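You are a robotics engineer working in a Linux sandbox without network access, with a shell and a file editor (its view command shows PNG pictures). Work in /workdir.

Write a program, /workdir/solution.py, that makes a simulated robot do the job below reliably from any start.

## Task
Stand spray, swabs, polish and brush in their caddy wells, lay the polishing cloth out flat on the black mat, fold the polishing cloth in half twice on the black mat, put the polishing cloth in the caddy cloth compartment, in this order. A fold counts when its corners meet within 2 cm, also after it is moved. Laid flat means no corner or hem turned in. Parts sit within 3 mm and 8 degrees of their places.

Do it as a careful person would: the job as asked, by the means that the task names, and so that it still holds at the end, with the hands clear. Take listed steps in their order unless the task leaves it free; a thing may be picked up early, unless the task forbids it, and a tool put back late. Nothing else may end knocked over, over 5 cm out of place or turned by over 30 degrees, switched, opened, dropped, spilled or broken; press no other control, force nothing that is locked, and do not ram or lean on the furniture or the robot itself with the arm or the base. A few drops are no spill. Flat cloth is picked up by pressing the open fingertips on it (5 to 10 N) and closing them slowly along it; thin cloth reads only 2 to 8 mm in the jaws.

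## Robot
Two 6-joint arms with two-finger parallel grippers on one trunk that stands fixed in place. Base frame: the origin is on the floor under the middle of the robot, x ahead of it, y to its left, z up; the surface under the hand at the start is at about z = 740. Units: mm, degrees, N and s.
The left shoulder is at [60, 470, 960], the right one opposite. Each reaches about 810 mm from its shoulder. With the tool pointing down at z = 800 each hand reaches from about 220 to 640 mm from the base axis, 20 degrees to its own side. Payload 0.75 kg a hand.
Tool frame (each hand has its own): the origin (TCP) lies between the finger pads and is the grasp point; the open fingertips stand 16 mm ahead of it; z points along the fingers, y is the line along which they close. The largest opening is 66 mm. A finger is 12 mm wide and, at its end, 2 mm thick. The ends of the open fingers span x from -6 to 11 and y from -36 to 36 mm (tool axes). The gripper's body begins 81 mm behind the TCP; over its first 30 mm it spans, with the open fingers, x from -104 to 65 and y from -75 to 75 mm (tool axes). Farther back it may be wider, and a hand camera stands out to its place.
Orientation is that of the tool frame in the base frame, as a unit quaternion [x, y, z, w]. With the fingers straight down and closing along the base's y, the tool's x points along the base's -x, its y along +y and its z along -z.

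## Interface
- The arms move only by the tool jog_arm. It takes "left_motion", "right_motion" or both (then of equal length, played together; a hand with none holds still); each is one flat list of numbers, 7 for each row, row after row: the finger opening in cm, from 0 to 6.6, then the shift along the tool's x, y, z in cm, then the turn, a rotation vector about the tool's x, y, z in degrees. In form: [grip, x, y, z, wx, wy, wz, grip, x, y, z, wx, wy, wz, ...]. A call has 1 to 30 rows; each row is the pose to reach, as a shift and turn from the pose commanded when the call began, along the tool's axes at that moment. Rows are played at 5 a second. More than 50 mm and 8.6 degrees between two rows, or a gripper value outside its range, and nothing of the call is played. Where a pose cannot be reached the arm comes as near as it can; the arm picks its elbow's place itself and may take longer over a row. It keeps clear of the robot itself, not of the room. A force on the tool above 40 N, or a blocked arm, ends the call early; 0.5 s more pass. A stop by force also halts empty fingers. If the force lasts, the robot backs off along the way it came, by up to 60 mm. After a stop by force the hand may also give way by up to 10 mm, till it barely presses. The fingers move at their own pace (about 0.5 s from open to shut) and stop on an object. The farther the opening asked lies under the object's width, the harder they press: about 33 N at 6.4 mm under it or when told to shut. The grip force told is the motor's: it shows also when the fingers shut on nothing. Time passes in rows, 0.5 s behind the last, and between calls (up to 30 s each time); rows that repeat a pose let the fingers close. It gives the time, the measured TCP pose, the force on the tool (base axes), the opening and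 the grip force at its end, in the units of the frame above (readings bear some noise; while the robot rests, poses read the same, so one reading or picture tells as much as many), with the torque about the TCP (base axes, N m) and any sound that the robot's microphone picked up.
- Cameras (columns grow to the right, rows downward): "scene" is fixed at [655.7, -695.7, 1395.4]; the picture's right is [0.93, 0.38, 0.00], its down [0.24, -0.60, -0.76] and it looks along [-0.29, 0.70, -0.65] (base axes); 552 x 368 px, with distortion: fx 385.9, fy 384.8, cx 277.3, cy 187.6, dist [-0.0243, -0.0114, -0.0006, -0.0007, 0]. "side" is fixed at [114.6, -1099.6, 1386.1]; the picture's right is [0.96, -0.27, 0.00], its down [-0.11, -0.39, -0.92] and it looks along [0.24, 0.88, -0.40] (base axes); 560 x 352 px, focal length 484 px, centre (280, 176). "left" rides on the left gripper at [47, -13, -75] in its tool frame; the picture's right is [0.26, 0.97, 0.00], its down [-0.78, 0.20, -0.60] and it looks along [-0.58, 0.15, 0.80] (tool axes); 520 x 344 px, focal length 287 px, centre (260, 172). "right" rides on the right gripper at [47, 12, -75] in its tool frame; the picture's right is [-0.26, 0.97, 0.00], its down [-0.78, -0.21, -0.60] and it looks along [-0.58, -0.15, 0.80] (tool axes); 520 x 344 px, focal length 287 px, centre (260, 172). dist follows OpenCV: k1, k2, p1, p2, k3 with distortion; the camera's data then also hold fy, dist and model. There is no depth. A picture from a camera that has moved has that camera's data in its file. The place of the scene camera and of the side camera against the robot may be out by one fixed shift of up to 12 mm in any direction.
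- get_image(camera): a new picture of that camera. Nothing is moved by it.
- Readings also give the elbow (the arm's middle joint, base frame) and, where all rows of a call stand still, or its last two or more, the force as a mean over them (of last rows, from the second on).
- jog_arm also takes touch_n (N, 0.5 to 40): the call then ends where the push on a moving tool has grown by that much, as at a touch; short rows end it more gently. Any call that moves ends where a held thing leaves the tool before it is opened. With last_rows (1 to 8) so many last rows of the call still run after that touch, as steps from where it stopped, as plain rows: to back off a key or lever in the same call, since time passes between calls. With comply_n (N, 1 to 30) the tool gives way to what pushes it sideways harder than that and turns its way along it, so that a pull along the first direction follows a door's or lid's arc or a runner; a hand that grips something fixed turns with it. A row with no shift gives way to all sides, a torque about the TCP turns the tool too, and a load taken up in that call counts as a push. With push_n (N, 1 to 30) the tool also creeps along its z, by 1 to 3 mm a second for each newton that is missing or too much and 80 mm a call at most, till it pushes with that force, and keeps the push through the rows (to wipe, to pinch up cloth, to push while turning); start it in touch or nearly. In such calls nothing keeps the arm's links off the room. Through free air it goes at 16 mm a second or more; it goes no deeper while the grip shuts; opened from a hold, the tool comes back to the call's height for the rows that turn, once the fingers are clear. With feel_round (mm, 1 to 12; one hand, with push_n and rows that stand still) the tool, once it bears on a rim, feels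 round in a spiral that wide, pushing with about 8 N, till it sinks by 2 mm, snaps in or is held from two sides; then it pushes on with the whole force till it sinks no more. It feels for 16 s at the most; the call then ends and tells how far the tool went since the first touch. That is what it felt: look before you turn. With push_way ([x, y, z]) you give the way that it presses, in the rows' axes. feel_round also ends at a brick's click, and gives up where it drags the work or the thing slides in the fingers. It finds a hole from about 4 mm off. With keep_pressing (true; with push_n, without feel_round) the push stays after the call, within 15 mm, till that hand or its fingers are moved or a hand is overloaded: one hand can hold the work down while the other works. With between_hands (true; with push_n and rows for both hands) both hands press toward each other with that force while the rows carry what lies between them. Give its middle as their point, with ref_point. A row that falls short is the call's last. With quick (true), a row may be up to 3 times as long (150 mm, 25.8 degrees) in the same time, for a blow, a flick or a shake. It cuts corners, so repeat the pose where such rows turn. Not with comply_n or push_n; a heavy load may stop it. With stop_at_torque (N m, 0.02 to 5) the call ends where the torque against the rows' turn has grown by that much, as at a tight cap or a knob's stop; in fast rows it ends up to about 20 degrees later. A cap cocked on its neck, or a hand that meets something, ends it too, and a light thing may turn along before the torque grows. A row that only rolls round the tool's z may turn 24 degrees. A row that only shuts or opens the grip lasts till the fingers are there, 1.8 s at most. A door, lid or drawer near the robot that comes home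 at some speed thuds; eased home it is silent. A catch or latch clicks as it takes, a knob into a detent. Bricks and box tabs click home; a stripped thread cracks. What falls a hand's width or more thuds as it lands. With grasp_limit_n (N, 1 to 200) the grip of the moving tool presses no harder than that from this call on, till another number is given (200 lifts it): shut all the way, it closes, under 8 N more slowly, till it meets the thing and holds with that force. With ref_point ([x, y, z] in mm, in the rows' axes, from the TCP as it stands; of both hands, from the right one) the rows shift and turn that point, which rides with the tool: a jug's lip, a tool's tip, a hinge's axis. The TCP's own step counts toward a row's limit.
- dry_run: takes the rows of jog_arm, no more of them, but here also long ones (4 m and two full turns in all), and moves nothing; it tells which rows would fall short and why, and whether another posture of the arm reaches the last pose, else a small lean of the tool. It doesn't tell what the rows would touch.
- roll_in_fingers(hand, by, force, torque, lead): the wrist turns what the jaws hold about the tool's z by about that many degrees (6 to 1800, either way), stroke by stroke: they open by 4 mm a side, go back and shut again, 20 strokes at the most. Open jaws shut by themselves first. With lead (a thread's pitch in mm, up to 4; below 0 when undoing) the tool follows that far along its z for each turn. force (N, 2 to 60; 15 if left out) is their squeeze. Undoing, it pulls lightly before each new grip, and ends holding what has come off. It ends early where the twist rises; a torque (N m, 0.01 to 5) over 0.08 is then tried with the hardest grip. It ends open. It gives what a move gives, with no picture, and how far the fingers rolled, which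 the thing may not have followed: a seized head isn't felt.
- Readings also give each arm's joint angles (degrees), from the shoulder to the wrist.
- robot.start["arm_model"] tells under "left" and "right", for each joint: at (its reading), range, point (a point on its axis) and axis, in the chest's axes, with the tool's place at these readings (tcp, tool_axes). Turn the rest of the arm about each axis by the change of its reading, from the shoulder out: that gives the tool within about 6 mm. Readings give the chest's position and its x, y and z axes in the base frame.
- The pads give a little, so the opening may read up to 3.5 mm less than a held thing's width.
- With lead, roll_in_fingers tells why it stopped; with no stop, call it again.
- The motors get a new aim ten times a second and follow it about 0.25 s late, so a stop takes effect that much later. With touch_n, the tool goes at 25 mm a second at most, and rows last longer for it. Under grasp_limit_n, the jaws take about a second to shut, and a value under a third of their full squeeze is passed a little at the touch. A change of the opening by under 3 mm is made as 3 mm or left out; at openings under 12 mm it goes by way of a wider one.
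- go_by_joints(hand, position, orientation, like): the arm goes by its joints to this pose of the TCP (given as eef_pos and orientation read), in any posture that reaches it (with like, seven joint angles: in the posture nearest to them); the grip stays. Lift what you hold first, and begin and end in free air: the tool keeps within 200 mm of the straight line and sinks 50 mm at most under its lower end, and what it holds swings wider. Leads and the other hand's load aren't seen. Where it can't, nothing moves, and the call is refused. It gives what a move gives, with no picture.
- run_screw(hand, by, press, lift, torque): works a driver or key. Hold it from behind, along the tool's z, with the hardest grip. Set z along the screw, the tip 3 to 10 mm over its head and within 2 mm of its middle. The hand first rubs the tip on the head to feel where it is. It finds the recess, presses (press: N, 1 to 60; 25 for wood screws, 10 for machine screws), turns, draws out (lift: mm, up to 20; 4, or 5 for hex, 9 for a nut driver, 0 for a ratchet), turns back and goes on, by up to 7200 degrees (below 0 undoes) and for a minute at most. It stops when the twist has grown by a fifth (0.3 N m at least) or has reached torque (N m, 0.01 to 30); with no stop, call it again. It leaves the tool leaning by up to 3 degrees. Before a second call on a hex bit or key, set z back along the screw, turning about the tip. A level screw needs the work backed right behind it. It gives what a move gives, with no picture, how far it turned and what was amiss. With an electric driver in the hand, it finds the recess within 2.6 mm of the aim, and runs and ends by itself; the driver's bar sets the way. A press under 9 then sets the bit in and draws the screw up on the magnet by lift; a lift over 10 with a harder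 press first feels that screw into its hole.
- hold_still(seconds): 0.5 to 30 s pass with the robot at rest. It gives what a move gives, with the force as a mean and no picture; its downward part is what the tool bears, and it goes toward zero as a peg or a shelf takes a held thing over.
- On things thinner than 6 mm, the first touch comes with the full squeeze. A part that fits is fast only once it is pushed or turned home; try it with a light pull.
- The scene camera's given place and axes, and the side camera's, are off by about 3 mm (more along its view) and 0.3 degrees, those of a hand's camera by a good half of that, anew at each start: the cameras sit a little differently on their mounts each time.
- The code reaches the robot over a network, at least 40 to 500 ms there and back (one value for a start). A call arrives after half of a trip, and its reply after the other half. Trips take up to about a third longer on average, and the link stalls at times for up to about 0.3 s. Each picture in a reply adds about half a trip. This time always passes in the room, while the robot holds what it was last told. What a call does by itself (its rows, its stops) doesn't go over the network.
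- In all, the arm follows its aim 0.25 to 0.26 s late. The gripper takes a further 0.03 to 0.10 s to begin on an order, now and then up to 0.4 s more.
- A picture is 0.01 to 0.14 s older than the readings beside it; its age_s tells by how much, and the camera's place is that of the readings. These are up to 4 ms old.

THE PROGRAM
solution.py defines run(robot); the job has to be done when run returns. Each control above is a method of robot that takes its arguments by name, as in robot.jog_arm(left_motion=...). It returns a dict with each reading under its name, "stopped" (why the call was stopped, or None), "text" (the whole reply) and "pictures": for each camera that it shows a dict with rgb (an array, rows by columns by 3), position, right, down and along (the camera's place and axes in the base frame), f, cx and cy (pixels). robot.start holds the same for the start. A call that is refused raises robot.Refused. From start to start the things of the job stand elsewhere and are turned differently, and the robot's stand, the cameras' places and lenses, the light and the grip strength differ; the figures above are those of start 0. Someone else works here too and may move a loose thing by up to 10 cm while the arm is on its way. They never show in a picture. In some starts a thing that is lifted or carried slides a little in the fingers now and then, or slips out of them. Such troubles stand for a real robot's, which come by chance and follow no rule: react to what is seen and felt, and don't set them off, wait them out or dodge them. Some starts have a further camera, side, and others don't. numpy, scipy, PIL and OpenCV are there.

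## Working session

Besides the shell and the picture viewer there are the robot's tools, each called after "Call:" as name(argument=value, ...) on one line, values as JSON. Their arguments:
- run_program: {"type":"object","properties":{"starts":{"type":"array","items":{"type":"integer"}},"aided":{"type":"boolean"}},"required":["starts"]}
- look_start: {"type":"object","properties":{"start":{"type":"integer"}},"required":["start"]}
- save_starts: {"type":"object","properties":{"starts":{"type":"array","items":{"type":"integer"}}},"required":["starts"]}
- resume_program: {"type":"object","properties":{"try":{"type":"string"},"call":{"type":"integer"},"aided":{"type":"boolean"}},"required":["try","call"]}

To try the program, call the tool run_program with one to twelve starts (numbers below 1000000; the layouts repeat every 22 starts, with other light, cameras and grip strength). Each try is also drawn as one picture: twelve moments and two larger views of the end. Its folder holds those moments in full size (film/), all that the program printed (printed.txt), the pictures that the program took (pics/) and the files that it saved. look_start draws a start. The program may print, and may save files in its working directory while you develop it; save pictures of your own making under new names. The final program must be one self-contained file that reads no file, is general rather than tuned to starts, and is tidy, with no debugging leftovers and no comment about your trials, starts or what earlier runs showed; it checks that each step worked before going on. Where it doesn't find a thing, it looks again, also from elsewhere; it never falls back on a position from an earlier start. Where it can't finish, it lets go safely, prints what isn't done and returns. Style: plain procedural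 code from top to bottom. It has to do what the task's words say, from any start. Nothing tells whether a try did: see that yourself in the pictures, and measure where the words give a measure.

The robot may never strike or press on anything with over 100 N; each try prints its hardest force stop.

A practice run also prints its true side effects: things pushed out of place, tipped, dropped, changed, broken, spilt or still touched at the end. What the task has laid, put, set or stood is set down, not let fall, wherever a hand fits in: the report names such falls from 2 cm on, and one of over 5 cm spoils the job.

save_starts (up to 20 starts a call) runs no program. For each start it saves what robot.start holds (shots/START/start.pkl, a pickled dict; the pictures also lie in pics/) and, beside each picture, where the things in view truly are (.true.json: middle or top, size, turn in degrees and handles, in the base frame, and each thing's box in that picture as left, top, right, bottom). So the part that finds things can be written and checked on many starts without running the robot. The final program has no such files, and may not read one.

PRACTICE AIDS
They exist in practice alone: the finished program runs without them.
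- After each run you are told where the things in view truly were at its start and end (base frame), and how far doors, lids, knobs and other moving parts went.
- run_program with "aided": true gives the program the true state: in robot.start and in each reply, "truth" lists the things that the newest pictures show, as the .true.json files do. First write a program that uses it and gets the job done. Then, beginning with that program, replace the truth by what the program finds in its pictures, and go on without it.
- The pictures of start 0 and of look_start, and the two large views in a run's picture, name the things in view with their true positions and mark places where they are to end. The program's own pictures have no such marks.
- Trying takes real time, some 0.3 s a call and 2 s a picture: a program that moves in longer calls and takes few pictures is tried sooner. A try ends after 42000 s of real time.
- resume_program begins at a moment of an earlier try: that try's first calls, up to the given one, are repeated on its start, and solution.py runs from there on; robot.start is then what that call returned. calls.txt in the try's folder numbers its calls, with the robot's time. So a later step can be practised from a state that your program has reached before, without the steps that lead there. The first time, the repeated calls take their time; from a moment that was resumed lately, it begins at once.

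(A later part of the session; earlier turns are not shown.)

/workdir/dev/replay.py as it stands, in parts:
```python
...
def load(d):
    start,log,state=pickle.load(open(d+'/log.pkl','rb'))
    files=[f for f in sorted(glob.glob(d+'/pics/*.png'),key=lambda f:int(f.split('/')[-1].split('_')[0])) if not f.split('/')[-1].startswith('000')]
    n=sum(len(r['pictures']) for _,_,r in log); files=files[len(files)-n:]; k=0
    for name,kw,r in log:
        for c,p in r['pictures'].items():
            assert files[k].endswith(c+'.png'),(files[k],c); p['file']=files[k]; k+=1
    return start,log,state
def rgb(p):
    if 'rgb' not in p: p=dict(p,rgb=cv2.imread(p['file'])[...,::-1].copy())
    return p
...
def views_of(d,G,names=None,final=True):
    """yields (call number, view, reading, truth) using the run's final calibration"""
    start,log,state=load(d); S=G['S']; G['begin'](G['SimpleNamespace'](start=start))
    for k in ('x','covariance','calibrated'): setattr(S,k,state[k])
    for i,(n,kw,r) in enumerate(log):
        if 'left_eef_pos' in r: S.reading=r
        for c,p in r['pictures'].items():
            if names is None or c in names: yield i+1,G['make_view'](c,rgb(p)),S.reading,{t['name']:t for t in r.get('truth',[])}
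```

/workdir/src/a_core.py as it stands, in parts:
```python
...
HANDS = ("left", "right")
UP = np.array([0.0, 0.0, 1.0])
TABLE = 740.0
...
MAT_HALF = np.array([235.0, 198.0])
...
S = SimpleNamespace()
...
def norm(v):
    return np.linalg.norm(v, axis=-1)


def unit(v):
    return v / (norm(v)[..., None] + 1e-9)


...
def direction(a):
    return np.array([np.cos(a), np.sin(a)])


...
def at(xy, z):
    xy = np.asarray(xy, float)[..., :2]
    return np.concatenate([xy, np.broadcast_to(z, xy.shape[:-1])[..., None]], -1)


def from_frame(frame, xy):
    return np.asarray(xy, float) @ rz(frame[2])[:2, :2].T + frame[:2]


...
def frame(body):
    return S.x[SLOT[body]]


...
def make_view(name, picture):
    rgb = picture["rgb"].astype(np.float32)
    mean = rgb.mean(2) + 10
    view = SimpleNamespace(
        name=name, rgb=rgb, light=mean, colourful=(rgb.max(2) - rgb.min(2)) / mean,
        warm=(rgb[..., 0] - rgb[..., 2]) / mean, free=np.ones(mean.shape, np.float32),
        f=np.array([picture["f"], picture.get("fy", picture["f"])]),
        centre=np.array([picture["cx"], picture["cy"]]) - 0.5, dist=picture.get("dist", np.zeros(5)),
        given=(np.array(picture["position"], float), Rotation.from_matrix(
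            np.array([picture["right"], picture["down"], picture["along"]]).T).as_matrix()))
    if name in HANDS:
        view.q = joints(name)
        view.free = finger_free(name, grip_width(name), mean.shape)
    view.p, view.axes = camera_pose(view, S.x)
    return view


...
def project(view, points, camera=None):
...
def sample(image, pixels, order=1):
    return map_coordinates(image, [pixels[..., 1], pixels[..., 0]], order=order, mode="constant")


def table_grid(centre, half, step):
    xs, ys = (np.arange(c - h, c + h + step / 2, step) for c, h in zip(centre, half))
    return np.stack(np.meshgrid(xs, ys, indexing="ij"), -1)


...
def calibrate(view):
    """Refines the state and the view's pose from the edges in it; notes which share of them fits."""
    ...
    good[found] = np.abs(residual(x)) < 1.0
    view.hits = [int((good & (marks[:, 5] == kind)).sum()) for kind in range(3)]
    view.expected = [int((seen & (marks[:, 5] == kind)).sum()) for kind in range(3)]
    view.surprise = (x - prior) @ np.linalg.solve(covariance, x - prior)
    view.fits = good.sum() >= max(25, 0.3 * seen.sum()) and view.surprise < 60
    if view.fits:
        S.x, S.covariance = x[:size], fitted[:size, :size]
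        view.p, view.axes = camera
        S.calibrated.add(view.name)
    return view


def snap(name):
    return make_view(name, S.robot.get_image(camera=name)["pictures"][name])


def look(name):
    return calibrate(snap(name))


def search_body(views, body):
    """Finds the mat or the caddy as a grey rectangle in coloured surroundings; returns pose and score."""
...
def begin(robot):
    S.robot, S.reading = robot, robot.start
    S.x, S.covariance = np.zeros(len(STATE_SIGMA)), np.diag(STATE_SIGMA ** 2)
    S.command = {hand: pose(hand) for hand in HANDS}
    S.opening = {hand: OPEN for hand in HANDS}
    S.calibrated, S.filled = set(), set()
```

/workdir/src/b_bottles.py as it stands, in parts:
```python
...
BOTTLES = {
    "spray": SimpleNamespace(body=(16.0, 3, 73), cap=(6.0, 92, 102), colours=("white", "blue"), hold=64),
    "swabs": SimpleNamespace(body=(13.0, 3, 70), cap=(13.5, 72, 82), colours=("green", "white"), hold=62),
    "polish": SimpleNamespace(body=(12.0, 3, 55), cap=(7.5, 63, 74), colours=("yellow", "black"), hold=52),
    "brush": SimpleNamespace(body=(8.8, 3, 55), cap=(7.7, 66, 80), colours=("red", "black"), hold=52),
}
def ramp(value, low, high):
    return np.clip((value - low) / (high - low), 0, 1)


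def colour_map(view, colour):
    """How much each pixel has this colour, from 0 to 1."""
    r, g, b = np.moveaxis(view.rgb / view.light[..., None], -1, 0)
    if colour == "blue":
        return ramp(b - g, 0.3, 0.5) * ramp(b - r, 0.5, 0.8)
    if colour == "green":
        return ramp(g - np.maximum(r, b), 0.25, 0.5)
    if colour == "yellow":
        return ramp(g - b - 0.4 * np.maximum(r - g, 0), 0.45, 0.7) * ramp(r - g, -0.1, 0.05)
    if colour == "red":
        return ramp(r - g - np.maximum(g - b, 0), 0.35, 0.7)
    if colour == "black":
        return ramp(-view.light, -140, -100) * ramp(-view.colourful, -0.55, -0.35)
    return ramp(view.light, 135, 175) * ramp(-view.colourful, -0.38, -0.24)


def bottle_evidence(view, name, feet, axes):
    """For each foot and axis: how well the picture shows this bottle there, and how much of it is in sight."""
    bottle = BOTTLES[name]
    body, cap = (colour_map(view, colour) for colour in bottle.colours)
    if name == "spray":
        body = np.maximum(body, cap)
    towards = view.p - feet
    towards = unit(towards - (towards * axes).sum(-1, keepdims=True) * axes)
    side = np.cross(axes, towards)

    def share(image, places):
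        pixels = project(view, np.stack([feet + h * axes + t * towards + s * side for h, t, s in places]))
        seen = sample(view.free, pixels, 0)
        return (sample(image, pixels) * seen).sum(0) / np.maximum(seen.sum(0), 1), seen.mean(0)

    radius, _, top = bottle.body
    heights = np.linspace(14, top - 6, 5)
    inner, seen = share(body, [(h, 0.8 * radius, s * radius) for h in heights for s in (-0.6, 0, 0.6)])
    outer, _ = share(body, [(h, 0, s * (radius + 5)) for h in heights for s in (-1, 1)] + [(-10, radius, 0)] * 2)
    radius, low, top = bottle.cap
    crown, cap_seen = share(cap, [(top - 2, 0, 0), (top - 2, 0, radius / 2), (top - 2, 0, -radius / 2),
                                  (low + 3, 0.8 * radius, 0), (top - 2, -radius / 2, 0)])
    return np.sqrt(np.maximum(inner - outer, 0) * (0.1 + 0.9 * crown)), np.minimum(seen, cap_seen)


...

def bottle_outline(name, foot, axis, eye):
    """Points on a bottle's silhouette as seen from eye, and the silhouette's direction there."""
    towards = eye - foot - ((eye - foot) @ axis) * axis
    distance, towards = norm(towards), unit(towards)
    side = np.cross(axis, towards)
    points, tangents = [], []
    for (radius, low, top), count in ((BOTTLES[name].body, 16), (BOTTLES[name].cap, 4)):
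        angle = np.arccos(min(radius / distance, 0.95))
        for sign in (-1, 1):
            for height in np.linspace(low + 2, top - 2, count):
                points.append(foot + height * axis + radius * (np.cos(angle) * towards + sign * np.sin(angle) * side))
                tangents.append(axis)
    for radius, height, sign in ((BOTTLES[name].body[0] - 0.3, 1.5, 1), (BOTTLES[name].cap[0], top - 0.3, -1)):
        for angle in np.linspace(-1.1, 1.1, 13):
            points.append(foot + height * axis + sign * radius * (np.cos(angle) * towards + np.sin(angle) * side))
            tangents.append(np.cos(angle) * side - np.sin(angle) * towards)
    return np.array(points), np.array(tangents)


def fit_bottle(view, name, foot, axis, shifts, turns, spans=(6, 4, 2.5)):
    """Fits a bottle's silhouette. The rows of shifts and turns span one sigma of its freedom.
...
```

```bash
cd /workdir && ls runs | tail -20; for d in runs/008*; do echo == $d; cat $d/dbg.txt | cut -c1-260; ls $d/pics | tr '\n' ' '; done
```

```text
003_start0
004_start22
005_start1
005_start12
005_start3
005_start5
006_start2
007_start18
007_start9
008_start12
008_start16
008_start21
008_start22
== runs/008_start12
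[11 t18] search spray False 0.31 (array([340., 298., 740.]), array([0., 0., 1.]))
[11 t18] search spray True 0.22 (array([417.5, 301. , 756. ]), array([1., 0., 0.]))
[11 t18] search swabs False 0.66 (array([373., -98., 740.]), array([0., 0., 1.]))
[11 t18] search polish False 0.54 (array([349., 163., 740.]), array([0., 0., 1.]))
[11 t18] search brush False 0.47 (array([361., 235., 740.]), array([0., 0., 1.]))
Traceback (most recent call last):
  File "solution.py", line 885, in run
    try: _run(_Proxy(robot))
         ~~~~^^^^^^^^^^^^^^^
  File "solution.py", line 850, in run
    for n in BOTTLES: stand_bottle(n)
                      ~~~~~~~~~~~~^^^
  File "solution.py", line 826, in stand_bottle
    held = pick_standing(name)
  File "solution.py", line 719, in pick_standing
    foot = S.bottles[name][0]
           ~~~~~~~~~~~~~~~^^^
TypeError: 'NoneType' object is not subscriptable

real 24
000_left.json 000_left.png 000_right.json 000_right.png 000_scene.json 000_scene.png 000_side.json 000_side.png 004_left.json 004_left.png 006_left.json 006_left.png 009_left.json 009_left.png 011_left.json 011_left.png 014_left.json 014_left.png == runs/008_start16
[11 t15] search spray False 0.70 (array([328., 232., 740.]), array([0., 0., 1.]))
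[11 t15] search swabs False 0.35 (array([334.,  70., 740.]), array([0., 0., 1.]))
[11 t15] search swabs True 0.48 (array([275.5, 555.9, 753. ]), array([1. , 0.2, 0. ]))
[11 t15] search polish False 0.59 (array([319., 325., 740.]), array([0., 0., 1.]))
[11 t15] search brush False 0.71 (array([265., 301., 740.]), array([0., 0., 1.]))
[13 t18] search spray False 0.77 (array([330., 231., 740.]), array([0., 0., 1.]))
[13 t18] sight spray [328.5 231.9 740. ] 0.77 [330.0, 233.0, 791.0]
[16 t21] search spray False 0.79 (array([331.5, 231.9, 740. ]), array([0., 0., 1.]))
[16 t21] sight spray [328.4 231.9 740. ] 0.98 [330.0, 233.0, 791.0]
[22 t29] grip spray 29.50 [-0.9  1.9 -1.6] 33.30
[27 t35] held spray [-2.2 -0.5 63.8] [ -1.3   0.3 -57. ] 0.91 [0, 18, 13] [0, 22, 27] 0.39 off [-1.1 -3.1 17.7] was [-1.3 -2.6 19.2]
[31 t38] held spray [-2.3 -0.4 63.6] [ -1.4   0.4 -57. ] 0.89 [0, 14, 10] [0, 19, 23] 0.23 off [-0.3  1.5  7.3] was [-0.3  1.4  7.1]
[34 t40] held spray [-2.4 -0.1 63.7] [ -1.3   0.3 -57. ] 0.89 [0, 14, 10] [0, 18, 25] 0.28 off [-0.   1.7  3.5] was [-0.1  1.4  3.5]
[39 t46] blocked [ 0.9  0.1 -1.5] [5.0, 0.4, 1.2]
[40 t46]    REPLY stopped in row 5 (left hand): it sank and bears again, or is held from two sides; the commanded pose is now the measured one ['the left tool went since the first touch: [-0.6, -0.4, -21.0]', 'stopped in row 5 (left hand): it sank and bears ag
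[40 t54] sunk [  2.   -0.4 -23. ] [0.2, 0.2, 2.7]
[42 t56] home [  2.4  -0.2 -22.7] [-10.2, 1.6, 6.8] {'name': 'spray bottle', 'centre': [553.0, 399.0, 795.0], 'size': [32.0, 32.0, 102.0], 'yaw': 113.0, 'tilt': 1, 'foot_top_z': [744.0, 847.0]}
[44 t60] done spray {'name': 'spray bottle', 'centre': [552.0, 400.0, 795.0], 'size': [32.0, 32.0, 102.0], 'yaw': 114.0, 'tilt': 0, 'foot_top_z': [744.0, 846.0]} {'name': 'disc care caddy', 'centre': [485.0, 296.0, 753.0], 'size': [284.0, 204.0, 26.0], 'yaw': 
Traceback (most recent call last):
  File "solution.py", line 885, in run
    try: _run(_Proxy(robot))
         ~~~~^^^^^^^^^^^^^^^
  File "solution.py", line 850, in run
    for n in BOTTLES: stand_bottle(n)
                      ~~~~~~~~~~~~^^^
  File "solution.py", line 828, in stand_bottle
    raise Unfinished(name)
<run_path>.Unfinished: swabs

real 92
000_left.json 000_left.png 000_right.json 000_right.png 000_scene.json 000_scene.png 000_side.json 000_side.png 004_left.json 004_left.png 006_left.json 006_left.png 009_left.json 009_left.png 011_left.json 011_left.png 013_left.json 013_left.png 016_left.json 016_left.png 019_left.json 019_left.png 033_left.json 033_left.png 037_left.json 037_left.png 041_left.json 041_left.png == runs/008_start21
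[11 t14] search spray False 0.59 (array([382., 442., 740.]), array([0., 0., 1.]))
[11 t14] search swabs False 0.80 (array([475., -17., 740.]), array([0., 0., 1.]))
[11 t14] search polish False 0.44 (array([316., 253., 740.]), array([0., 0., 1.]))
[11 t14] search brush False 0.68 (array([376., 298., 740.]), array([0., 0., 1.]))
[13 t18] search spray False 0.37 (array([384., 441., 740.]), array([0., 0., 1.]))
Traceback (most recent call last):
  File "solution.py", line 885, in run
    try: _run(_Proxy(robot))
         ~~~~^^^^^^^^^^^^^^^
  File "solution.py", line 850, in run
    for n in BOTTLES: stand_bottle(n)
                      ~~~~~~~~~~~~^^^
  File "solution.py", line 828, in stand_bottle
    raise Unfinished(name)
<run_path>.Unfinished: spray

real 22
000_left.json 000_left.png 000_right.json 000_right.png 000_scene.json 000_scene.png 000_side.json 000_side.png 003_left.json 003_left.png 006_left.json 006_left.png 009_left.json 009_left.png 011_left.json 011_left.png 013_left.json 013_left.png 016_left.json 016_left.png == runs/008_start22
[11 t14] search spray False 0.25 (array([352., 262., 740.]), array([0., 0., 1.]))
[11 t14] search spray True 0.22 (array([ 578.6, -212.2,  756. ]), array([-0.9,  0.5,  0. ]))
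[11 t14] search swabs False 0.22 (array([313., 586., 740.]), array([0., 0., 1.]))
[11 t14] search swabs True 0.35 (array([309.9, 626.5, 753. ]), array([ 0.2, -1. ,  0. ]))
[11 t14] search polish False 0.46 (array([310., 427., 740.]), array([0., 0., 1.]))
[11 t14] search brush False 0.84 (array([364., 412., 740.]), array([0., 0., 1.]))
Traceback (most recent call last):
  File "solution.py", line 885, in run
    try: _run(_Proxy(robot))
         ~~~~^^^^^^^^^^^^^^^
  File "solution.py", line 850, in run
    for n in BOTTLES: stand_bottle(n)
                      ~~~~~~~~~~~~^^^
  File "solution.py", line 826, in stand_bottle
    held = pick_standing(name)
  File "solution.py", line 719, in pick_standing
    foot = S.bottles[name][0]
           ~~~~~~~~~~~~~~~^^^
TypeError: 'NoneType' object is not subscriptable

real 20
000_left.json 000_left.png 000_right.json 000_right.png 000_scene.json 000_scene.png 000_side.json 000_side.png 004_left.json 004_left.png 006_left.json 006_left.png 009_left.json 009_left.png 011_left.json 011_left.png 013_left.json 013_left.png 
```

```bash
cd /workdir && python3 dev/mont.py view/a.png 3 1560 runs/008_start12/pics/{009,011,014}_left.png runs/008_start22/pics/{009,011,013}_left.png runs/008_start21/pics/{009,011,016}_left.png runs/008_start16/pics/{009,011,013}_left.png; cat dev/mont.py; for s in 12 22 21 16; do python3 - <<E
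import json
t=json.load(open('shots/$s/pics/000_scene.true.json')) if __import__('os').path.exists('shots/$s/pics/000_scene.true.json') else None
print($s,[(a['name'][:6],a['centre'][:2]) for a in (t if isinstance(t,list) else t.get('things',t))] if t else None)
E
done; ls shots/12 shots/12/pics
```

```text
import sys,cv2,numpy as np,glob
def mont(ims,cols,out,size=None):
    size=size or (ims[0].shape[1],ims[0].shape[0])
    ims=[cv2.resize(i,size,interpolation=cv2.INTER_AREA if i.shape[1]>size[0] else cv2.INTER_CUBIC) for i in ims]
    while len(ims)%cols: ims.append(np.zeros_like(ims[0]))
    cv2.imwrite(out,np.vstack([np.hstack(ims[r:r+cols]) for r in range(0,len(ims),cols)]))
if __name__=='__main__':
    out=sys.argv[1]; cols=int(sys.argv[2]); w=int(sys.argv[3]); ims=[]
    for f in sys.argv[4:]:
        im=cv2.imread(f); im=cv2.resize(im,(w,w*2//3),interpolation=cv2.INTER_CUBIC if w>im.shape[1] else cv2.INTER_AREA)
        cv2.putText(im,f.split('/')[-1][:-4],(3,14),0,0.5,(0,0,255),1); ims.append(im)
    mont(ims,cols,out)
shots/12:
pics
start.pkl

shots/12/pics:
000_left.json
000_left.png
000_left.true.json
000_right.json
000_right.png
000_right.true.json
000_scene.json
000_scene.png
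000_scene.true.json
000_side.json
000_side.png
000_side.true.jsonTraceback (most recent call last):
  File "<stdin>", line 3, in <module>
KeyError: 'centre'
Traceback (most recent call last):
  File "<stdin>", line 3, in <module>
KeyError: 'centre'
Traceback (most recent call last):
  File "<stdin>", line 3, in <module>
KeyError: 'centre'
Traceback (most recent call last):
  File "<stdin>", line 3, in <module>
KeyError: 'centre'
```

View /workdir/view/a.png

```text
read_image /workdir/view/a.png failed: ret.returncode=1, ret.stderr=b'convert: the picture is 4680x4160 pixels; each side may be at most 4096\n'
```

```bash
cd /workdir && python3 dev/mont.py view/a.png 3 520 runs/008_start12/pics/{009,011,014}_left.png runs/008_start22/pics/{009,011,013}_left.png runs/008_start21/pics/{009,011,016}_left.png runs/008_start16/pics/{009,011,013}_left.png; python3 - <<E
import json
for s in (12,22,21,16):
    t=json.load(open(f'shots/{s}/pics/000_scene.true.json'))
    t=t if isinstance(t,list) else t.get('things',t)
    print(s,[(a['name'][:8],a.get('centre',a.get('top'))) for a in t])
E
```

```text
12 [('spray bo', [338.0, 296.0, 791.0]), ('swab tub', [366.0, -94.0, 781.0]), ('polish b', [346.0, 166.0, 777.0]), ('lens bru', [361.0, 237.0, 780.0]), ('polishin', [467.0, -124.0, 755.0]), ('black ma', [471.0, -124.0, 740.0]), ('caddy cl', [508.0, 179.0, 744.0]), ('disc car', [513.0, 219.0, 753.0])]
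22 [('spray bo', [293.0, 143.0, 791.0]), ('swab tub', [340.0, 249.0, 781.0]), ('polish b', [308.0, 427.0, 777.0]), ('lens bru', [363.0, 410.0, 780.0]), ('polishin', [544.0, -66.0, 756.0]), ('black ma', [479.0, -76.0, 740.0]), ('caddy cl', [495.0, 229.0, 744.0]), ('disc car', [497.0, 269.0, 753.0])]
21 [('spray bo', [374.0, 444.0, 791.0]), ('swab tub', [468.0, -14.0, 781.0]), ('polish b', [309.0, 259.0, 777.0]), ('lens bru', [369.0, 301.0, 780.0]), ('polishin', [503.0, -136.0, 754.0]), ('black ma', [486.0, -85.0, 740.0]), ('caddy cl', [508.0, 220.0, 744.0]), ('disc car', [511.0, 259.0, 753.0])]
16 [('spray bo', [330.0, 233.0, 791.0]), ('swab tub', [329.0, 68.0, 781.0]), ('polish b', [317.0, 324.0, 777.0]), ('lens bru', [268.0, 302.0, 780.0]), ('polishin', [500.0, -26.0, 756.0]), ('black ma', [504.0, -48.0, 740.0]), ('caddy cl', [487.0, 257.0, 744.0]), ('disc car', [485.0, 297.0, 753.0])]
```

View /workdir/view/a.png

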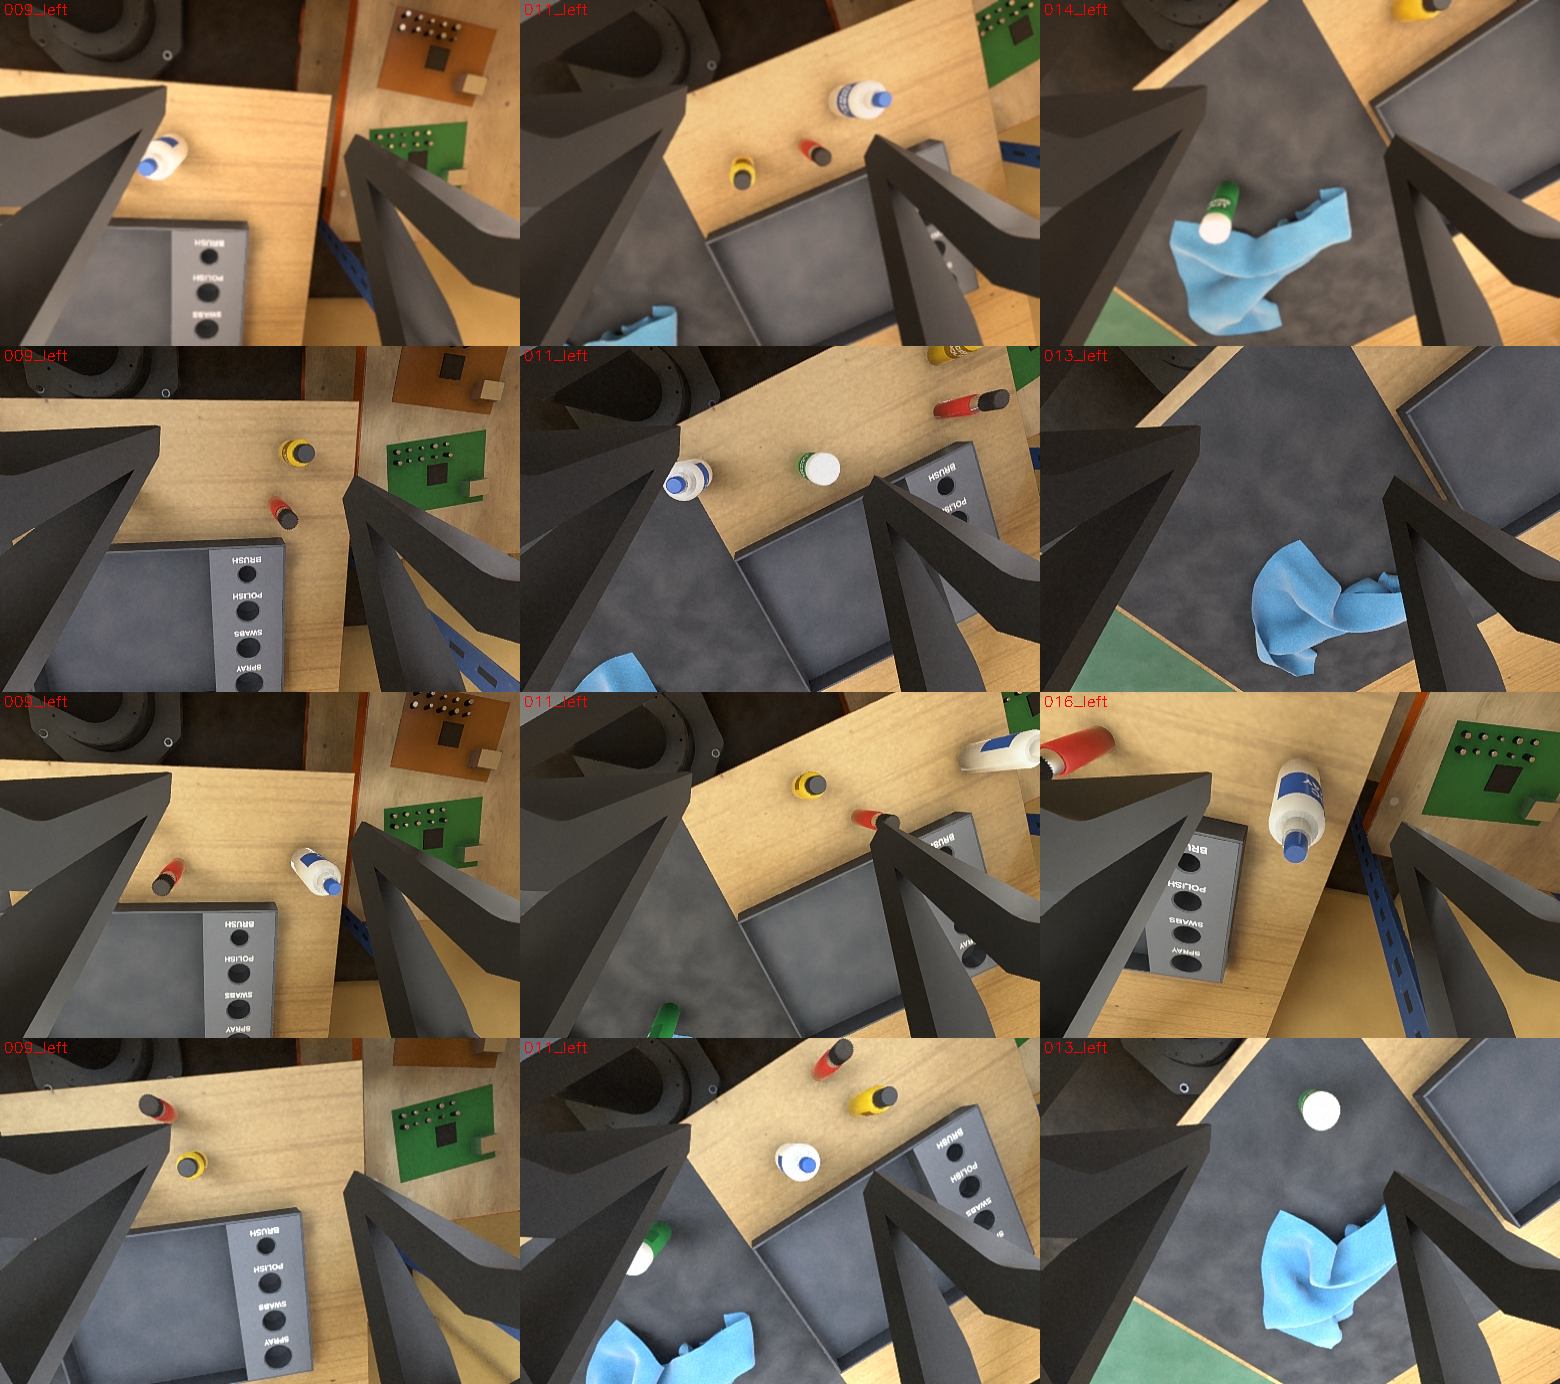

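```bash
cd /workdir && cat > dev/t_wb.py <<'E'
exec(open('src/a_core.py').read()); exec(open('dev/replay.py').read())
np.set_printoptions(precision=2,suppress=True,linewidth=200)
import glob
for d in sorted(glob.glob('runs/008*')):
    print(d)
    for i,v,r,t in list(views_of(d,globals()))[:6]:
        f=v.rgb[cv2.erode((v.free<0.5).astype(np.uint8),np.ones((25,25),np.uint8))>0]; f=np.median(f,0)
        g=at(from_frame(frame('mat'),table_grid((0,0),(220,180),10).reshape(-1,2)),TABLE); px=project(v,g); ok=(sample(v.free,px)>.99)&(sample(v.colourful,px)<.35)
        m=np.median(np.stack([sample(v.rgb[...,k],px[ok]) for k in range(3)],-1),0) if ok.sum()>20 else np.ones(3)
        sel=(v.colourful<0.35)&(v.light>45)&(v.light<150); a=np.median(v.rgb[sel],0)
        w=v.rgb[(v.warm>0.35)&(v.light>120)]; w=np.median(w,0)
        print(i,'finger',f/f[1],f[1],'mat',m/m[1],m[1],'all',a/a[1],'wood',w/w[1],w[1])
E
python3 dev/t_wb.py
```

```text
runs/008_start12
3 finger [1.19 1.   0.78] 54.0 mat [1.11 1.   0.91] 92.47572 all [1.11 1.   0.91] wood [1.36 1.   0.59] 169.0
5 finger [1.16 1.   0.86] 64.0 mat [1.11 1.   0.92] 89.8238 all [1.15 1.   0.88] wood [1.34 1.   0.61] 166.0
7 finger [1.15 1.   0.87] 62.0 mat [1. 1. 1.] 1.0 all [1.13 1.   0.91] wood [1.32 1.   0.64] 162.0
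9 finger [1.16 1.   0.84] 51.0 mat [1.11 1.   0.93] 83.247574 all [1.13 1.   0.89] wood [1.31 1.   0.64] 171.0
11 finger [1.2 1.  0.8] 49.0 mat [1.11 1.   0.91] 91.2323 all [1.11 1.   0.92] wood [1.33 1.   0.61] 173.0
runs/008_start16
3 finger [1.   1.   0.96] 57.0 mat [0.96 1.   1.08] 76.39637 all [0.97 1.   1.07] wood [1.21 1.   0.67] 159.0
5 finger [1.02 1.   0.96] 56.0 mat [0.97 1.   1.09] 91.28619 all [1.03 1.   1.  ] wood [1.19 1.   0.68] 165.0
7 finger [1. 1. 1.] 60.0 mat [1. 1. 1.] 1.0 all [0.97 1.   1.04] wood [1.18 1.   0.72] 168.0
9 finger [1.04 1.   0.96] 50.0 mat [0.96 1.   1.07] 100.78589 all [1. 1. 1.] wood [1.18 1.   0.72] 181.0
11 finger [1.04 1.   0.92] 50.0 mat [0.97 1.   1.06] 107.74262 all [0.98 1.   1.05] wood [1.2  1.   0.67] 206.0
13 finger [1.02 1.   0.91] 45.0 mat [0.97 1.   1.06] 100.125656 all [0.99 1.   1.05] wood [1.19 1.   0.72] 167.0
runs/008_start21
3 finger [1.15 1.   0.8 ] 41.0 mat [1.01 1.   0.96] 89.44651 all [1.02 1.   0.96] wood [1.26 1.   0.63] 150.0
5 finger [1.05 1.   0.91] 57.0 mat [1.02 1.   0.96] 90.27327 all [1.06 1.   0.9 ] wood [1.23 1.   0.64] 163.0
7 finger [1.04 1.   0.89] 56.0 mat [1. 1. 1.] 1.0 all [1.01 1.   0.95] wood [1.22 1.   0.68] 154.0
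9 finger [1.06 1.   0.9 ] 51.0 mat [1.02 1.   0.96] 86.750305 all [1.04 1.   0.93] wood [1.21 1.   0.67] 180.0
11 finger [1.11 1.   0.85] 47.0 mat [1.03 1.   0.95] 90.308655 all [1.02 1.   0.95] wood [1.24 1.   0.64] 180.0
13 finger [1.1  1.   0.88] 48.0 mat [1. 1. 1.] 1.0 all [1.03 1.   0.95] wood [1.25 1.   0.64] 147.0
runs/008_start22
3 finger [1.09 1.   0.89] 44.0 mat [1.03 1.   1.04] 73.33719 all [1.01 1.   1.03] wood [1.27 1.   0.64] 142.0
5 finger [1.09 1.   0.93] 43.0 mat [1.01 1.   1.03] 83.04208 all [1.   1.   1.06] wood [1.24 1.   0.69] 147.0
7 finger [1.06 1.   0.96] 53.0 mat [1. 1. 1.] 1.0 all [1.04 1.   1.  ] wood [1.24 1.   0.7 ] 142.0
9 finger [1.06 1.   0.96] 47.0 mat [1.02 1.   1.03] 79.216965 all [1.03 1.   1.03] wood [1.24 1.   0.7 ] 152.0
11 finger [1.11 1.   0.92] 38.0 mat [1.03 1.   1.03] 75.65364 all [1.03 1.   1.04] wood [1.26 1.   0.66] 158.0
```

```bash
cd /workdir && python3 - <<'E'
import re
s=open('src/a_core.py').read()
s=s.replace('''    rgb = picture["rgb"].astype(np.float32)
    mean''','''    rgb = (picture["rgb"] * S.balance[name]).astype(np.float32)
    mean''')
s=s.replace('''        S.calibrated.add(view.name)
    return view
''','''        S.calibrated.add(view.name)
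        balance_white(view)
    return view


def balance_white(view):
    """Takes the mat's grey as the camera's neutral colour."""
    pixels = project(view, at(from_frame(frame("mat"), table_grid((0, 0), MAT_HALF - 15, 10)), TABLE))
    pixels = pixels[(sample(view.free, pixels) > 0.99) & (sample(view.colourful, pixels) < 0.35)]
    if len(pixels) > 150:
        grey = np.array([np.median(sample(view.rgb[..., k], pixels)) for k in range(3)])
        S.balance[view.name] = S.balance[view.name] * grey.mean() / grey
''')
s=s.replace('''    S.calibrated, S.filled = set(), set()''','''    S.balance = {name: np.ones(3) for name in (*HANDS, "scene")}
    S.calibrated, S.filled, S.bottles = set(), set(), {}''')
open('src/a_core.py','w').write(s)
s=open('src/b_bottles.py').read()
a=s.index('def bottle_evidence'); b=s.index('def bottle_outline')
s=s[:a]+'''def bottle_evidence(view, name, feet, axis):
    """For each foot: how well the picture shows this bottle there, and how much of it is in sight."""
    bottle = BOTTLES[name]
    body, cap = (colour_map(view, colour) for colour in bottle.colours)
    if name == "spray":
        body = np.maximum(body, cap)
    height = (view.p - feet) @ axis
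    towards = view.p - feet - height[:, None] * axis
    distance, towards = norm(towards), unit(towards)
    side = np.cross(axis, towards)

    def share(image, places, hiding):
        h, t, s = np.array(places, float).T[..., None]
        pixels = project(view, feet + h[..., None] * axis + t[..., None] * towards + s[..., None] * side)
        seen = sample(view.free, pixels, 0)
        for radius, low, top in hiding:
            for level in np.linspace(low, top, 4):
                way = (level - h) / (height - h)
                seen = seen * ((way < 0) | (np.hypot(t + way * (distance - t), s * (1 - way)) > radius + 1))
        return (sample(image, pixels) * seen).sum(0) / np.maximum(seen.sum(0), 1), seen.mean(0)

    radius, _, top = bottle.body
    heights = np.linspace(10, top - 4, 6)
    inner, seen = share(body, [(h, t * radius, s * radius) for h in heights
                               for t, s in ((0.7, -0.6), (0.9, 0), (0.7, 0.6))], [bottle.cap])
    outer, _ = share(body, [(h, 0, s * (radius + 5)) for h in heights for s in (-1, 1)]
                     + [(0, radius + 6, 0), (0, radius + 12, 0)], [bottle.body, bottle.cap])
    radius, _, top = bottle.cap
    crown, cap_seen = share(cap, [(top - 2, *(radius * 0.6 * direction(a))) for a in range(6)], [])
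    return np.sqrt(np.maximum(inner - outer, 0) * (0.05 + 0.95 * crown)), seen * cap_seen


def search_bottle(views, name, centre=(450, 150), half=(290, 470), lying=False):
    """The best foot and axis for a bottle standing or lying in an area of the table, or None."""
    radius, _, top = BOTTLES[name].body
    middles = at(table_grid(centre, half, 3.0).reshape(-1, 2), TABLE + (radius if lying else top / 2))
    coloured = sum(sample(colour_map(view, colour), project(view, middles), 0) for view in views
                   for colour in BOTTLES[name].colours if colour != "black")
    middles = middles[coloured > 0.4]
    axes = at(direction(np.radians(np.arange(0, 360, 10))).T, 0) if lying else UP[None]
    best = (0.0, None)
    for axis in axes if len(middles) else []:
        feet = middles - axis * top / 2
        fits, seen = np.moveaxis([bottle_evidence(view, name, feet, axis) for view in views], 1, 0)
        score = (fits * seen).sum(0) / (seen.sum(0) + 0.2)
        if score.max() > best[0]:
            best = (score.max(), (feet[score.argmax()], axis))
    dbg("search", name, lying, best[0], best[1])
    S.last = feet, score
    return best[1] if best[0] > 0.42 else None


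'''+s[b:]
open('src/b_bottles.py','w').write(s)
s=open('dev/replay.py').read()
s=s.replace("    for k in ('x','covariance','calibrated'): setattr(S,k,state[k])","    for k in ('x','covariance','calibrated','balance'):\n        if k in state: setattr(S,k,state[k])")
open('dev/replay.py','w').write(s)
E
cat > dev/t_bot.py <<'E'
exec(open('src/a_core.py').read()); exec(open('src/b_bottles.py').read()); exec(open('dev/replay.py').read())
np.set_printoptions(precision=2,suppress=True,linewidth=200)
import glob,json,sys
dbg=lambda *a:None
TRUE={'spray':'spray bottle','swabs':'swab tube','polish':'polish bottle','brush':'lens brush'}
for d in sorted(glob.glob(sys.argv[1])):
    st=int(d.split('start')[1]); vs=[]; T={}
    for i,v,r,t in views_of(d,globals(),['left']):
        calibrate(v); vs.append(v)
        for k in t: T.setdefault(k,t[k])
        if len(vs)==int(sys.argv[2]): break
    out=[]
    for n in BOTTLES:
        c=np.array(T[TRUE[n]]['centre'][:2]); search_bottle(vs[2:],n); f,s=S.last; near=norm(f[:,:2]-c)<12; far=norm(f[:,:2]-c)>30
        single=[]
        for v in vs[2:]:
            e,w=bottle_evidence(v,n,f[near],UP); k=(e*w/(w+.2)).argmax(); single.append(f'{e[k]:.1f}/{w[k]:.1f}')
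        out.append(f'{n} {s[near].max():.2f} false {s[far].max():.2f} '+' '.join(single))
    print(st,' | '.join(out))
E
python3 dev/t_bot.py 'runs/008*' 5
```

```text
12 spray 0.21 false 0.16 0.3/0.5 0.3/1.0 0.0/0.0 | swabs 0.74 false 0.16 0.0/0.0 0.0/0.0 0.9/1.0 | polish 0.53 false 0.01 0.0/0.0 0.6/1.0 0.6/0.4 | brush 0.47 false 0.27 0.0/0.0 0.6/1.0 0.0/0.0Traceback (most recent call last):
  File "/workdir/dev/t_bot.py", line 18, in <module>
    out.append(f'{n} {s[near].max():.2f} false {s[far].max():.2f} '+' '.join(single))
                                                ~~~~~~~~~~^^
    return umr_maximum(a, axis, None, out, keepdims, initial, where)
ValueError: zero-size array to reduction operation maximum which has no identity
```

```bash
cd /workdir && sed -i 's/s\[far\].max()/s[far].max(initial=0)/' dev/t_bot.py && python3 dev/t_bot.py 'runs/008*' 5; cat > dev/t_col.py <<'E'
exec(open('src/a_core.py').read()); exec(open('src/b_bottles.py').read()); exec(open('dev/replay.py').read())
np.set_printoptions(precision=2,suppress=True,linewidth=200)
import glob,json,sys
TRUE={'spray':'spray bottle','swabs':'swab tube','polish':'polish bottle','brush':'lens brush'}
rows=[]
for d in sorted(glob.glob(sys.argv[1])):
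    T={}; row=[]
    for i,v,r,t in views_of(d,globals(),['left']):
        calibrate(v)
        for n in BOTTLES:
            if TRUE[n] in t and i>6 and i<20:
                px=project(v,np.array(t[TRUE[n]]['centre']))
                if sample(v.free,px[None],0)[0]>0 and n in sys.argv[2]:
                    c=lambda im:cv2.resize(cv2.getRectSubPix(np.clip(im,0,255).astype(np.float32),(70,70),tuple(map(float,px))),(140,140))
                    m=np.stack([colour_map(v,k) for k in BOTTLES[n].colours]+[0*v.light],-1)*255
                    rows.append(np.vstack([c(v.rgb[...,::-1]),c(m)]))
rows=rows[:30]
while len(rows)%10: rows.append(0*rows[0])
cv2.imwrite('view/a.png',np.vstack([np.hstack(rows[i:i+10]) for i in range(0,len(rows),10)]))
E
python3 dev/t_col.py 'runs/008*' spray,polish,brush
```

```text
12 spray 0.21 false 0.16 0.3/0.5 0.3/1.0 0.0/0.0 | swabs 0.74 false 0.16 0.0/0.0 0.0/0.0 0.9/1.0 | polish 0.53 false 0.01 0.0/0.0 0.6/1.0 0.6/0.4 | brush 0.47 false 0.27 0.0/0.0 0.6/1.0 0.0/0.0
16 spray 0.78 false 0.16 0.0/0.0 0.9/1.0 0.0/0.0 | swabs 0.38 false 0.23 0.0/0.0 0.8/0.4 0.5/0.5 | polish 0.58 false 0.00 0.6/1.0 0.7/1.0 0.0/0.0 | brush 0.71 false 0.00 0.8/0.5 0.8/1.0 0.0/0.0
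21 spray 0.56 false 0.16 0.7/1.0 0.0/0.0 0.0/0.0 | swabs 0.83 false 0.25 0.0/0.0 0.0/0.0 1.0/1.0 | polish 0.47 false 0.00 0.0/0.0 0.6/1.0 0.0/0.0 | brush 0.72 false 0.07 0.8/1.0 0.9/0.3 0.0/0.0
22 spray 0.29 false 0.19 0.0/0.0 0.7/0.2 0.0/0.0 | swabs 0.37 false 0.16 0.0/0.0 0.5/0.8 0.0/0.0 | polish 0.43 false 0.00 0.5/1.0 0.1/0.3 0.0/0.0 | brush 0.83 false 0.11 0.9/1.0 1.0/1.0 0.0/0.0[ WARN:0@3.134] global loadsave.cpp:1063 imwrite_ Unsupported depth image for selected encoder is fallbacked to CV_8U.
```

View /workdir/view/a.png

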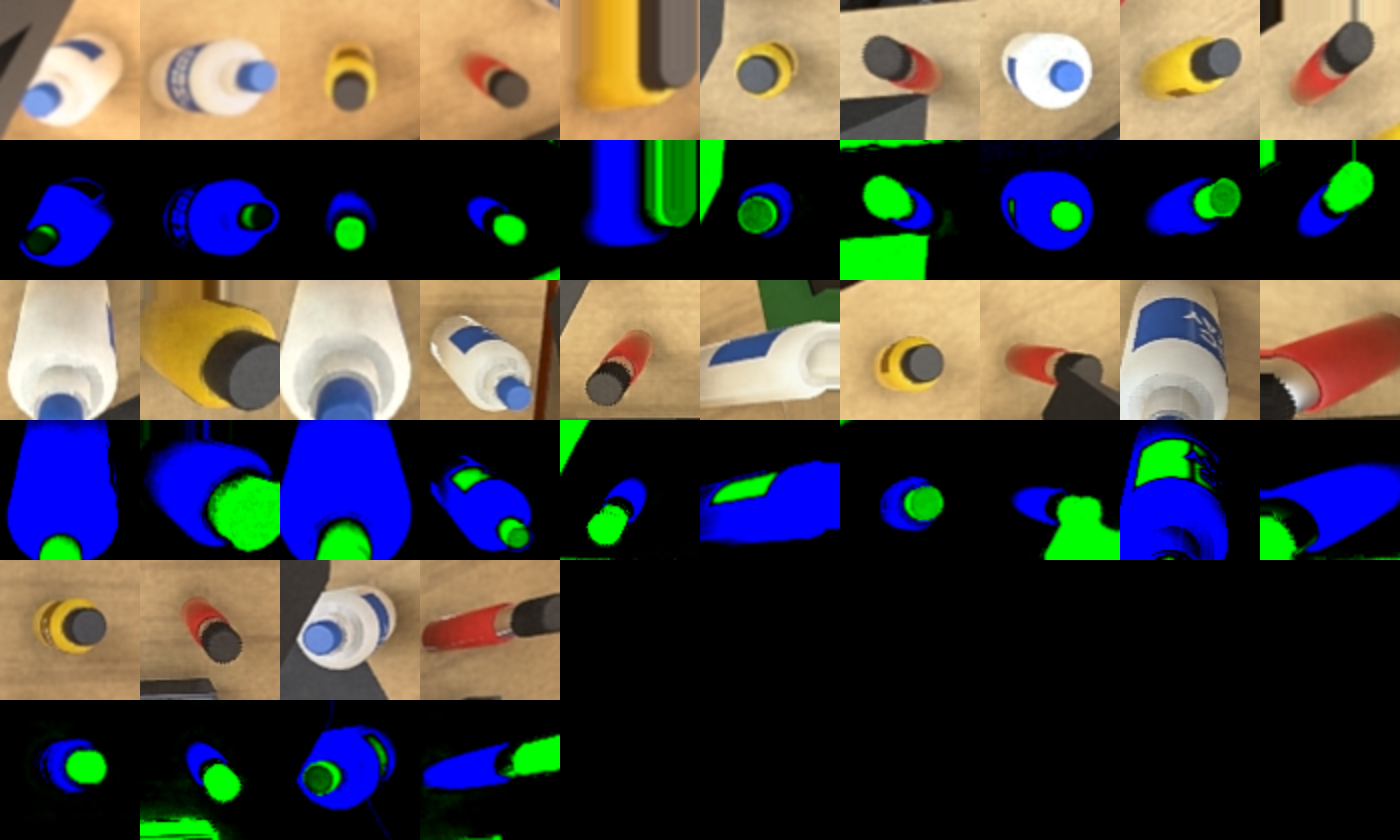

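```bash
cd /workdir && sed -i 's/if len(pixels) > 150:/if len(pixels) > 50:/' src/a_core.py && cat > dev/t_col2.py <<'E'
exec(open('src/a_core.py').read()); exec(open('src/b_bottles.py').read()); exec(open('dev/replay.py').read())
np.set_printoptions(precision=2,suppress=True,linewidth=200)
import glob,json,sys,collections
TRUE={'spray':'spray bottle','swabs':'swab tube','polish':'polish bottle','brush':'lens brush'}
D=collections.defaultdict(list)
def grab(k,v,pts):
    px=project(v,np.array(pts)); px=px[sample(v.free,px)>.99]
    if len(px): D[k]+=list(np.stack([sample(v.rgb[...,c],px) for c in range(3)],-1))
for d in sorted(glob.glob(sys.argv[1])):
    for i,v,r,t in views_of(d,globals(),['left']):
        calibrate(v)
        if not 6<i<17: continue
        for n,b in BOTTLES.items():
            if TRUE[n] in t:
                f=at(t[TRUE[n]]['centre'],TABLE); f,_,q=fit_bottle(v,n,f,UP,3*np.eye(3)[:2],[])
                if q<.5: continue
                tw=unit(at(v.p-f,0)); sd=np.cross(UP,tw)
                grab(n+' cap',v,[f+UP*(b.cap[2]-1)+at(direction(a)*b.cap[0]*.5,0) for a in range(6)])
                if norm((v.p-f)[:2])>70:
                    for nm,hs in (('low',(8,14)),('mid',(25,35)),('hi',(b.body[2]-10,b.body[2]-4))):
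                        grab(n+' '+nm,v,[f+UP*h+b.body[0]*(tw*np.cos(a)+sd*np.sin(a)) for h in hs for a in (-.6,0,.6)])
                    grab('around',v,[f+tw*(b.body[0]+k) for k in (3,8,20)])
for k in sorted(D):
    c=np.array(D[k]); L=c.mean(1)+10; r,g,b=(c/L[:,None]).T
    P=lambda x:np.percentile(x,[5,25,50,75,95])
    print(f'{k:11s}',len(c),'L',P(L).astype(int),'r-g',P(r-g),'g-b',P(g-b))
E
python3 dev/t_col2.py 'runs/008*'
```

```text
around      47 L [ 78 118 158 180 200] r-g [-0.    0.11  0.17  0.2   0.31] g-b [-0.01  0.15  0.29  0.31  0.34]
brush cap   36 L [65 78 90 96 99] r-g [0.07 0.07 0.08 0.17 0.19] g-b [0.08 0.09 0.1  0.11 0.12]
brush hi    30 L [ 95 101 103 107 129] r-g [1.04 1.09 1.24 1.32 1.42] g-b [0.11 0.13 0.15 0.19 0.23]
brush low   30 L [ 72 110 127 138 157] r-g [0.21 0.41 0.53 0.63 0.99] g-b [0.22 0.28 0.3  0.31 0.33]
brush mid   30 L [ 86  98 109 122 129] r-g [0.53 0.78 0.9  1.13 1.26] g-b [0.14 0.2  0.26 0.27 0.29]
polish cap  32 L [ 87  98 103 116 122] r-g [0.   0.01 0.02 0.1  0.12] g-b [-0.    0.01  0.01  0.02  0.04]
polish hi   18 L [119 127 156 172 182] r-g [0.21 0.26 0.34 0.41 0.44] g-b [0.73 0.89 0.91 0.94 0.96]
polish low  23 L [ 90 110 127 141 157] r-g [0.27 0.29 0.33 0.39 0.42] g-b [0.52 0.56 0.61 0.68 0.82]
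polish mid  20 L [ 99 118 137 151 163] r-g [0.3  0.32 0.36 0.45 0.47] g-b [0.67 0.73 0.81 0.87 0.95]
spray cap   25 L [126 153 169 178 184] r-g [-0.32 -0.3  -0.25 -0.23 -0.2 ] g-b [-0.6  -0.58 -0.48 -0.46 -0.45]
spray hi    17 L [138 202 217 228 247] r-g [-0.06 -0.03 -0.    0.02  0.06] g-b [-0.11  0.02  0.05  0.08  0.1 ]
spray low   18 L [154 166 178 185 195] r-g [0.1  0.11 0.12 0.15 0.18] g-b [0.2  0.21 0.22 0.24 0.28]
spray mid   18 L [128 165 187 196 211] r-g [0.01 0.07 0.08 0.11 0.13] g-b [-0.1   0.12  0.16  0.19  0.22]
swabs cap   24 L [242 254 261 265 266] r-g [-0.06 -0.03 -0.02  0.    0.04] g-b [-0.05 -0.04 -0.    0.05  0.06]
swabs hi    14 L [ 70  80  97 100 115] r-g [-0.93 -0.91 -0.8  -0.62 -0.57] g-b [0.54 0.62 0.66 0.73 0.75]
swabs low   22 L [44 49 57 61 76] r-g [-0.89 -0.76 -0.71 -0.61 -0.5 ] g-b [0.47 0.54 0.59 0.62 0.7 ]
swabs mid   22 L [60 67 71 80 92] r-g [-0.93 -0.91 -0.86 -0.78 -0.67] g-b [0.64 0.67 0.69 0.72 0.73]
```

```bash
cd /workdir && python3 - <<'E'
s=open('src/b_bottles.py').read()
s=s.replace("ramp(b - g, 0.3, 0.5) * ramp(b - r, 0.5, 0.8)","ramp(b - g, 0.22, 0.38) * ramp(b - r, 0.35, 0.55)")
s=s.replace("ramp(g - b - 0.4 * np.maximum(r - g, 0), 0.45, 0.7) * ramp(r - g, -0.1, 0.05)","ramp(g - b, 0.44, 0.62) * ramp(-np.abs(r - g - 0.3), -0.4, -0.28)")
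s=s.replace("ramp(r - g - np.maximum(g - b, 0), 0.35, 0.7)","ramp(r - g, 0.42, 0.7) * ramp(b - g, -0.5, -0.38)")
s=s.replace("ramp(-view.light, -140, -100) * ramp(-view.colourful, -0.55, -0.35)","ramp(-view.light, -160, -125) * ramp(-view.colourful, -0.5, -0.33)")
s=s.replace("ramp(view.light, 135, 175) * ramp(-view.colourful, -0.38, -0.24)","ramp(view.light, 125, 160) * ramp(-view.colourful, -0.38, -0.25)")
s=s.replace("heights = np.linspace(10, top - 4, 6)","heights = np.linspace(18, top - 4, 6)")
open('src/b_bottles.py','w').write(s)
E
python3 dev/t_bot.py 'runs/008*' 5
```

```text
12 spray 0.72 false 0.35 0.9/0.5 0.8/1.0 0.0/0.0 | swabs 0.76 false 0.26 0.0/0.0 0.0/0.0 0.9/1.0 | polish 0.84 false 0.14 0.0/0.0 0.9/1.0 1.0/0.3 | brush 0.67 false 0.21 0.0/0.0 0.8/1.0 0.0/0.0
16 spray 0.67 false 0.23 0.0/0.0 0.8/1.0 0.0/0.0 | swabs 0.35 false 0.19 0.0/0.0 0.8/0.3 0.5/0.4 | polish 0.89 false 0.00 1.0/1.0 1.0/1.0 0.0/0.0 | brush 0.87 false 0.08 1.0/0.6 1.0/1.0 0.0/0.0
21 spray 0.80 false 0.24 1.0/1.0 0.0/0.0 0.0/0.0 | swabs 0.83 false 0.25 0.0/0.0 0.0/0.0 1.0/1.0 | polish 0.71 false 0.15 0.0/0.0 0.8/1.0 0.0/0.0 | brush 0.85 false 0.16 1.0/1.0 1.0/0.3 0.0/0.0
22 spray 0.35 false 0.19 0.0/0.0 0.8/0.1 0.0/0.0 | swabs 0.37 false 0.20 0.0/0.0 0.5/0.7 0.0/0.0 | polish 0.69 false 0.11 0.8/1.0 0.1/0.3 0.0/0.0 | brush 0.91 false 0.16 1.0/1.0 1.0/1.0 0.0/0.0
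```

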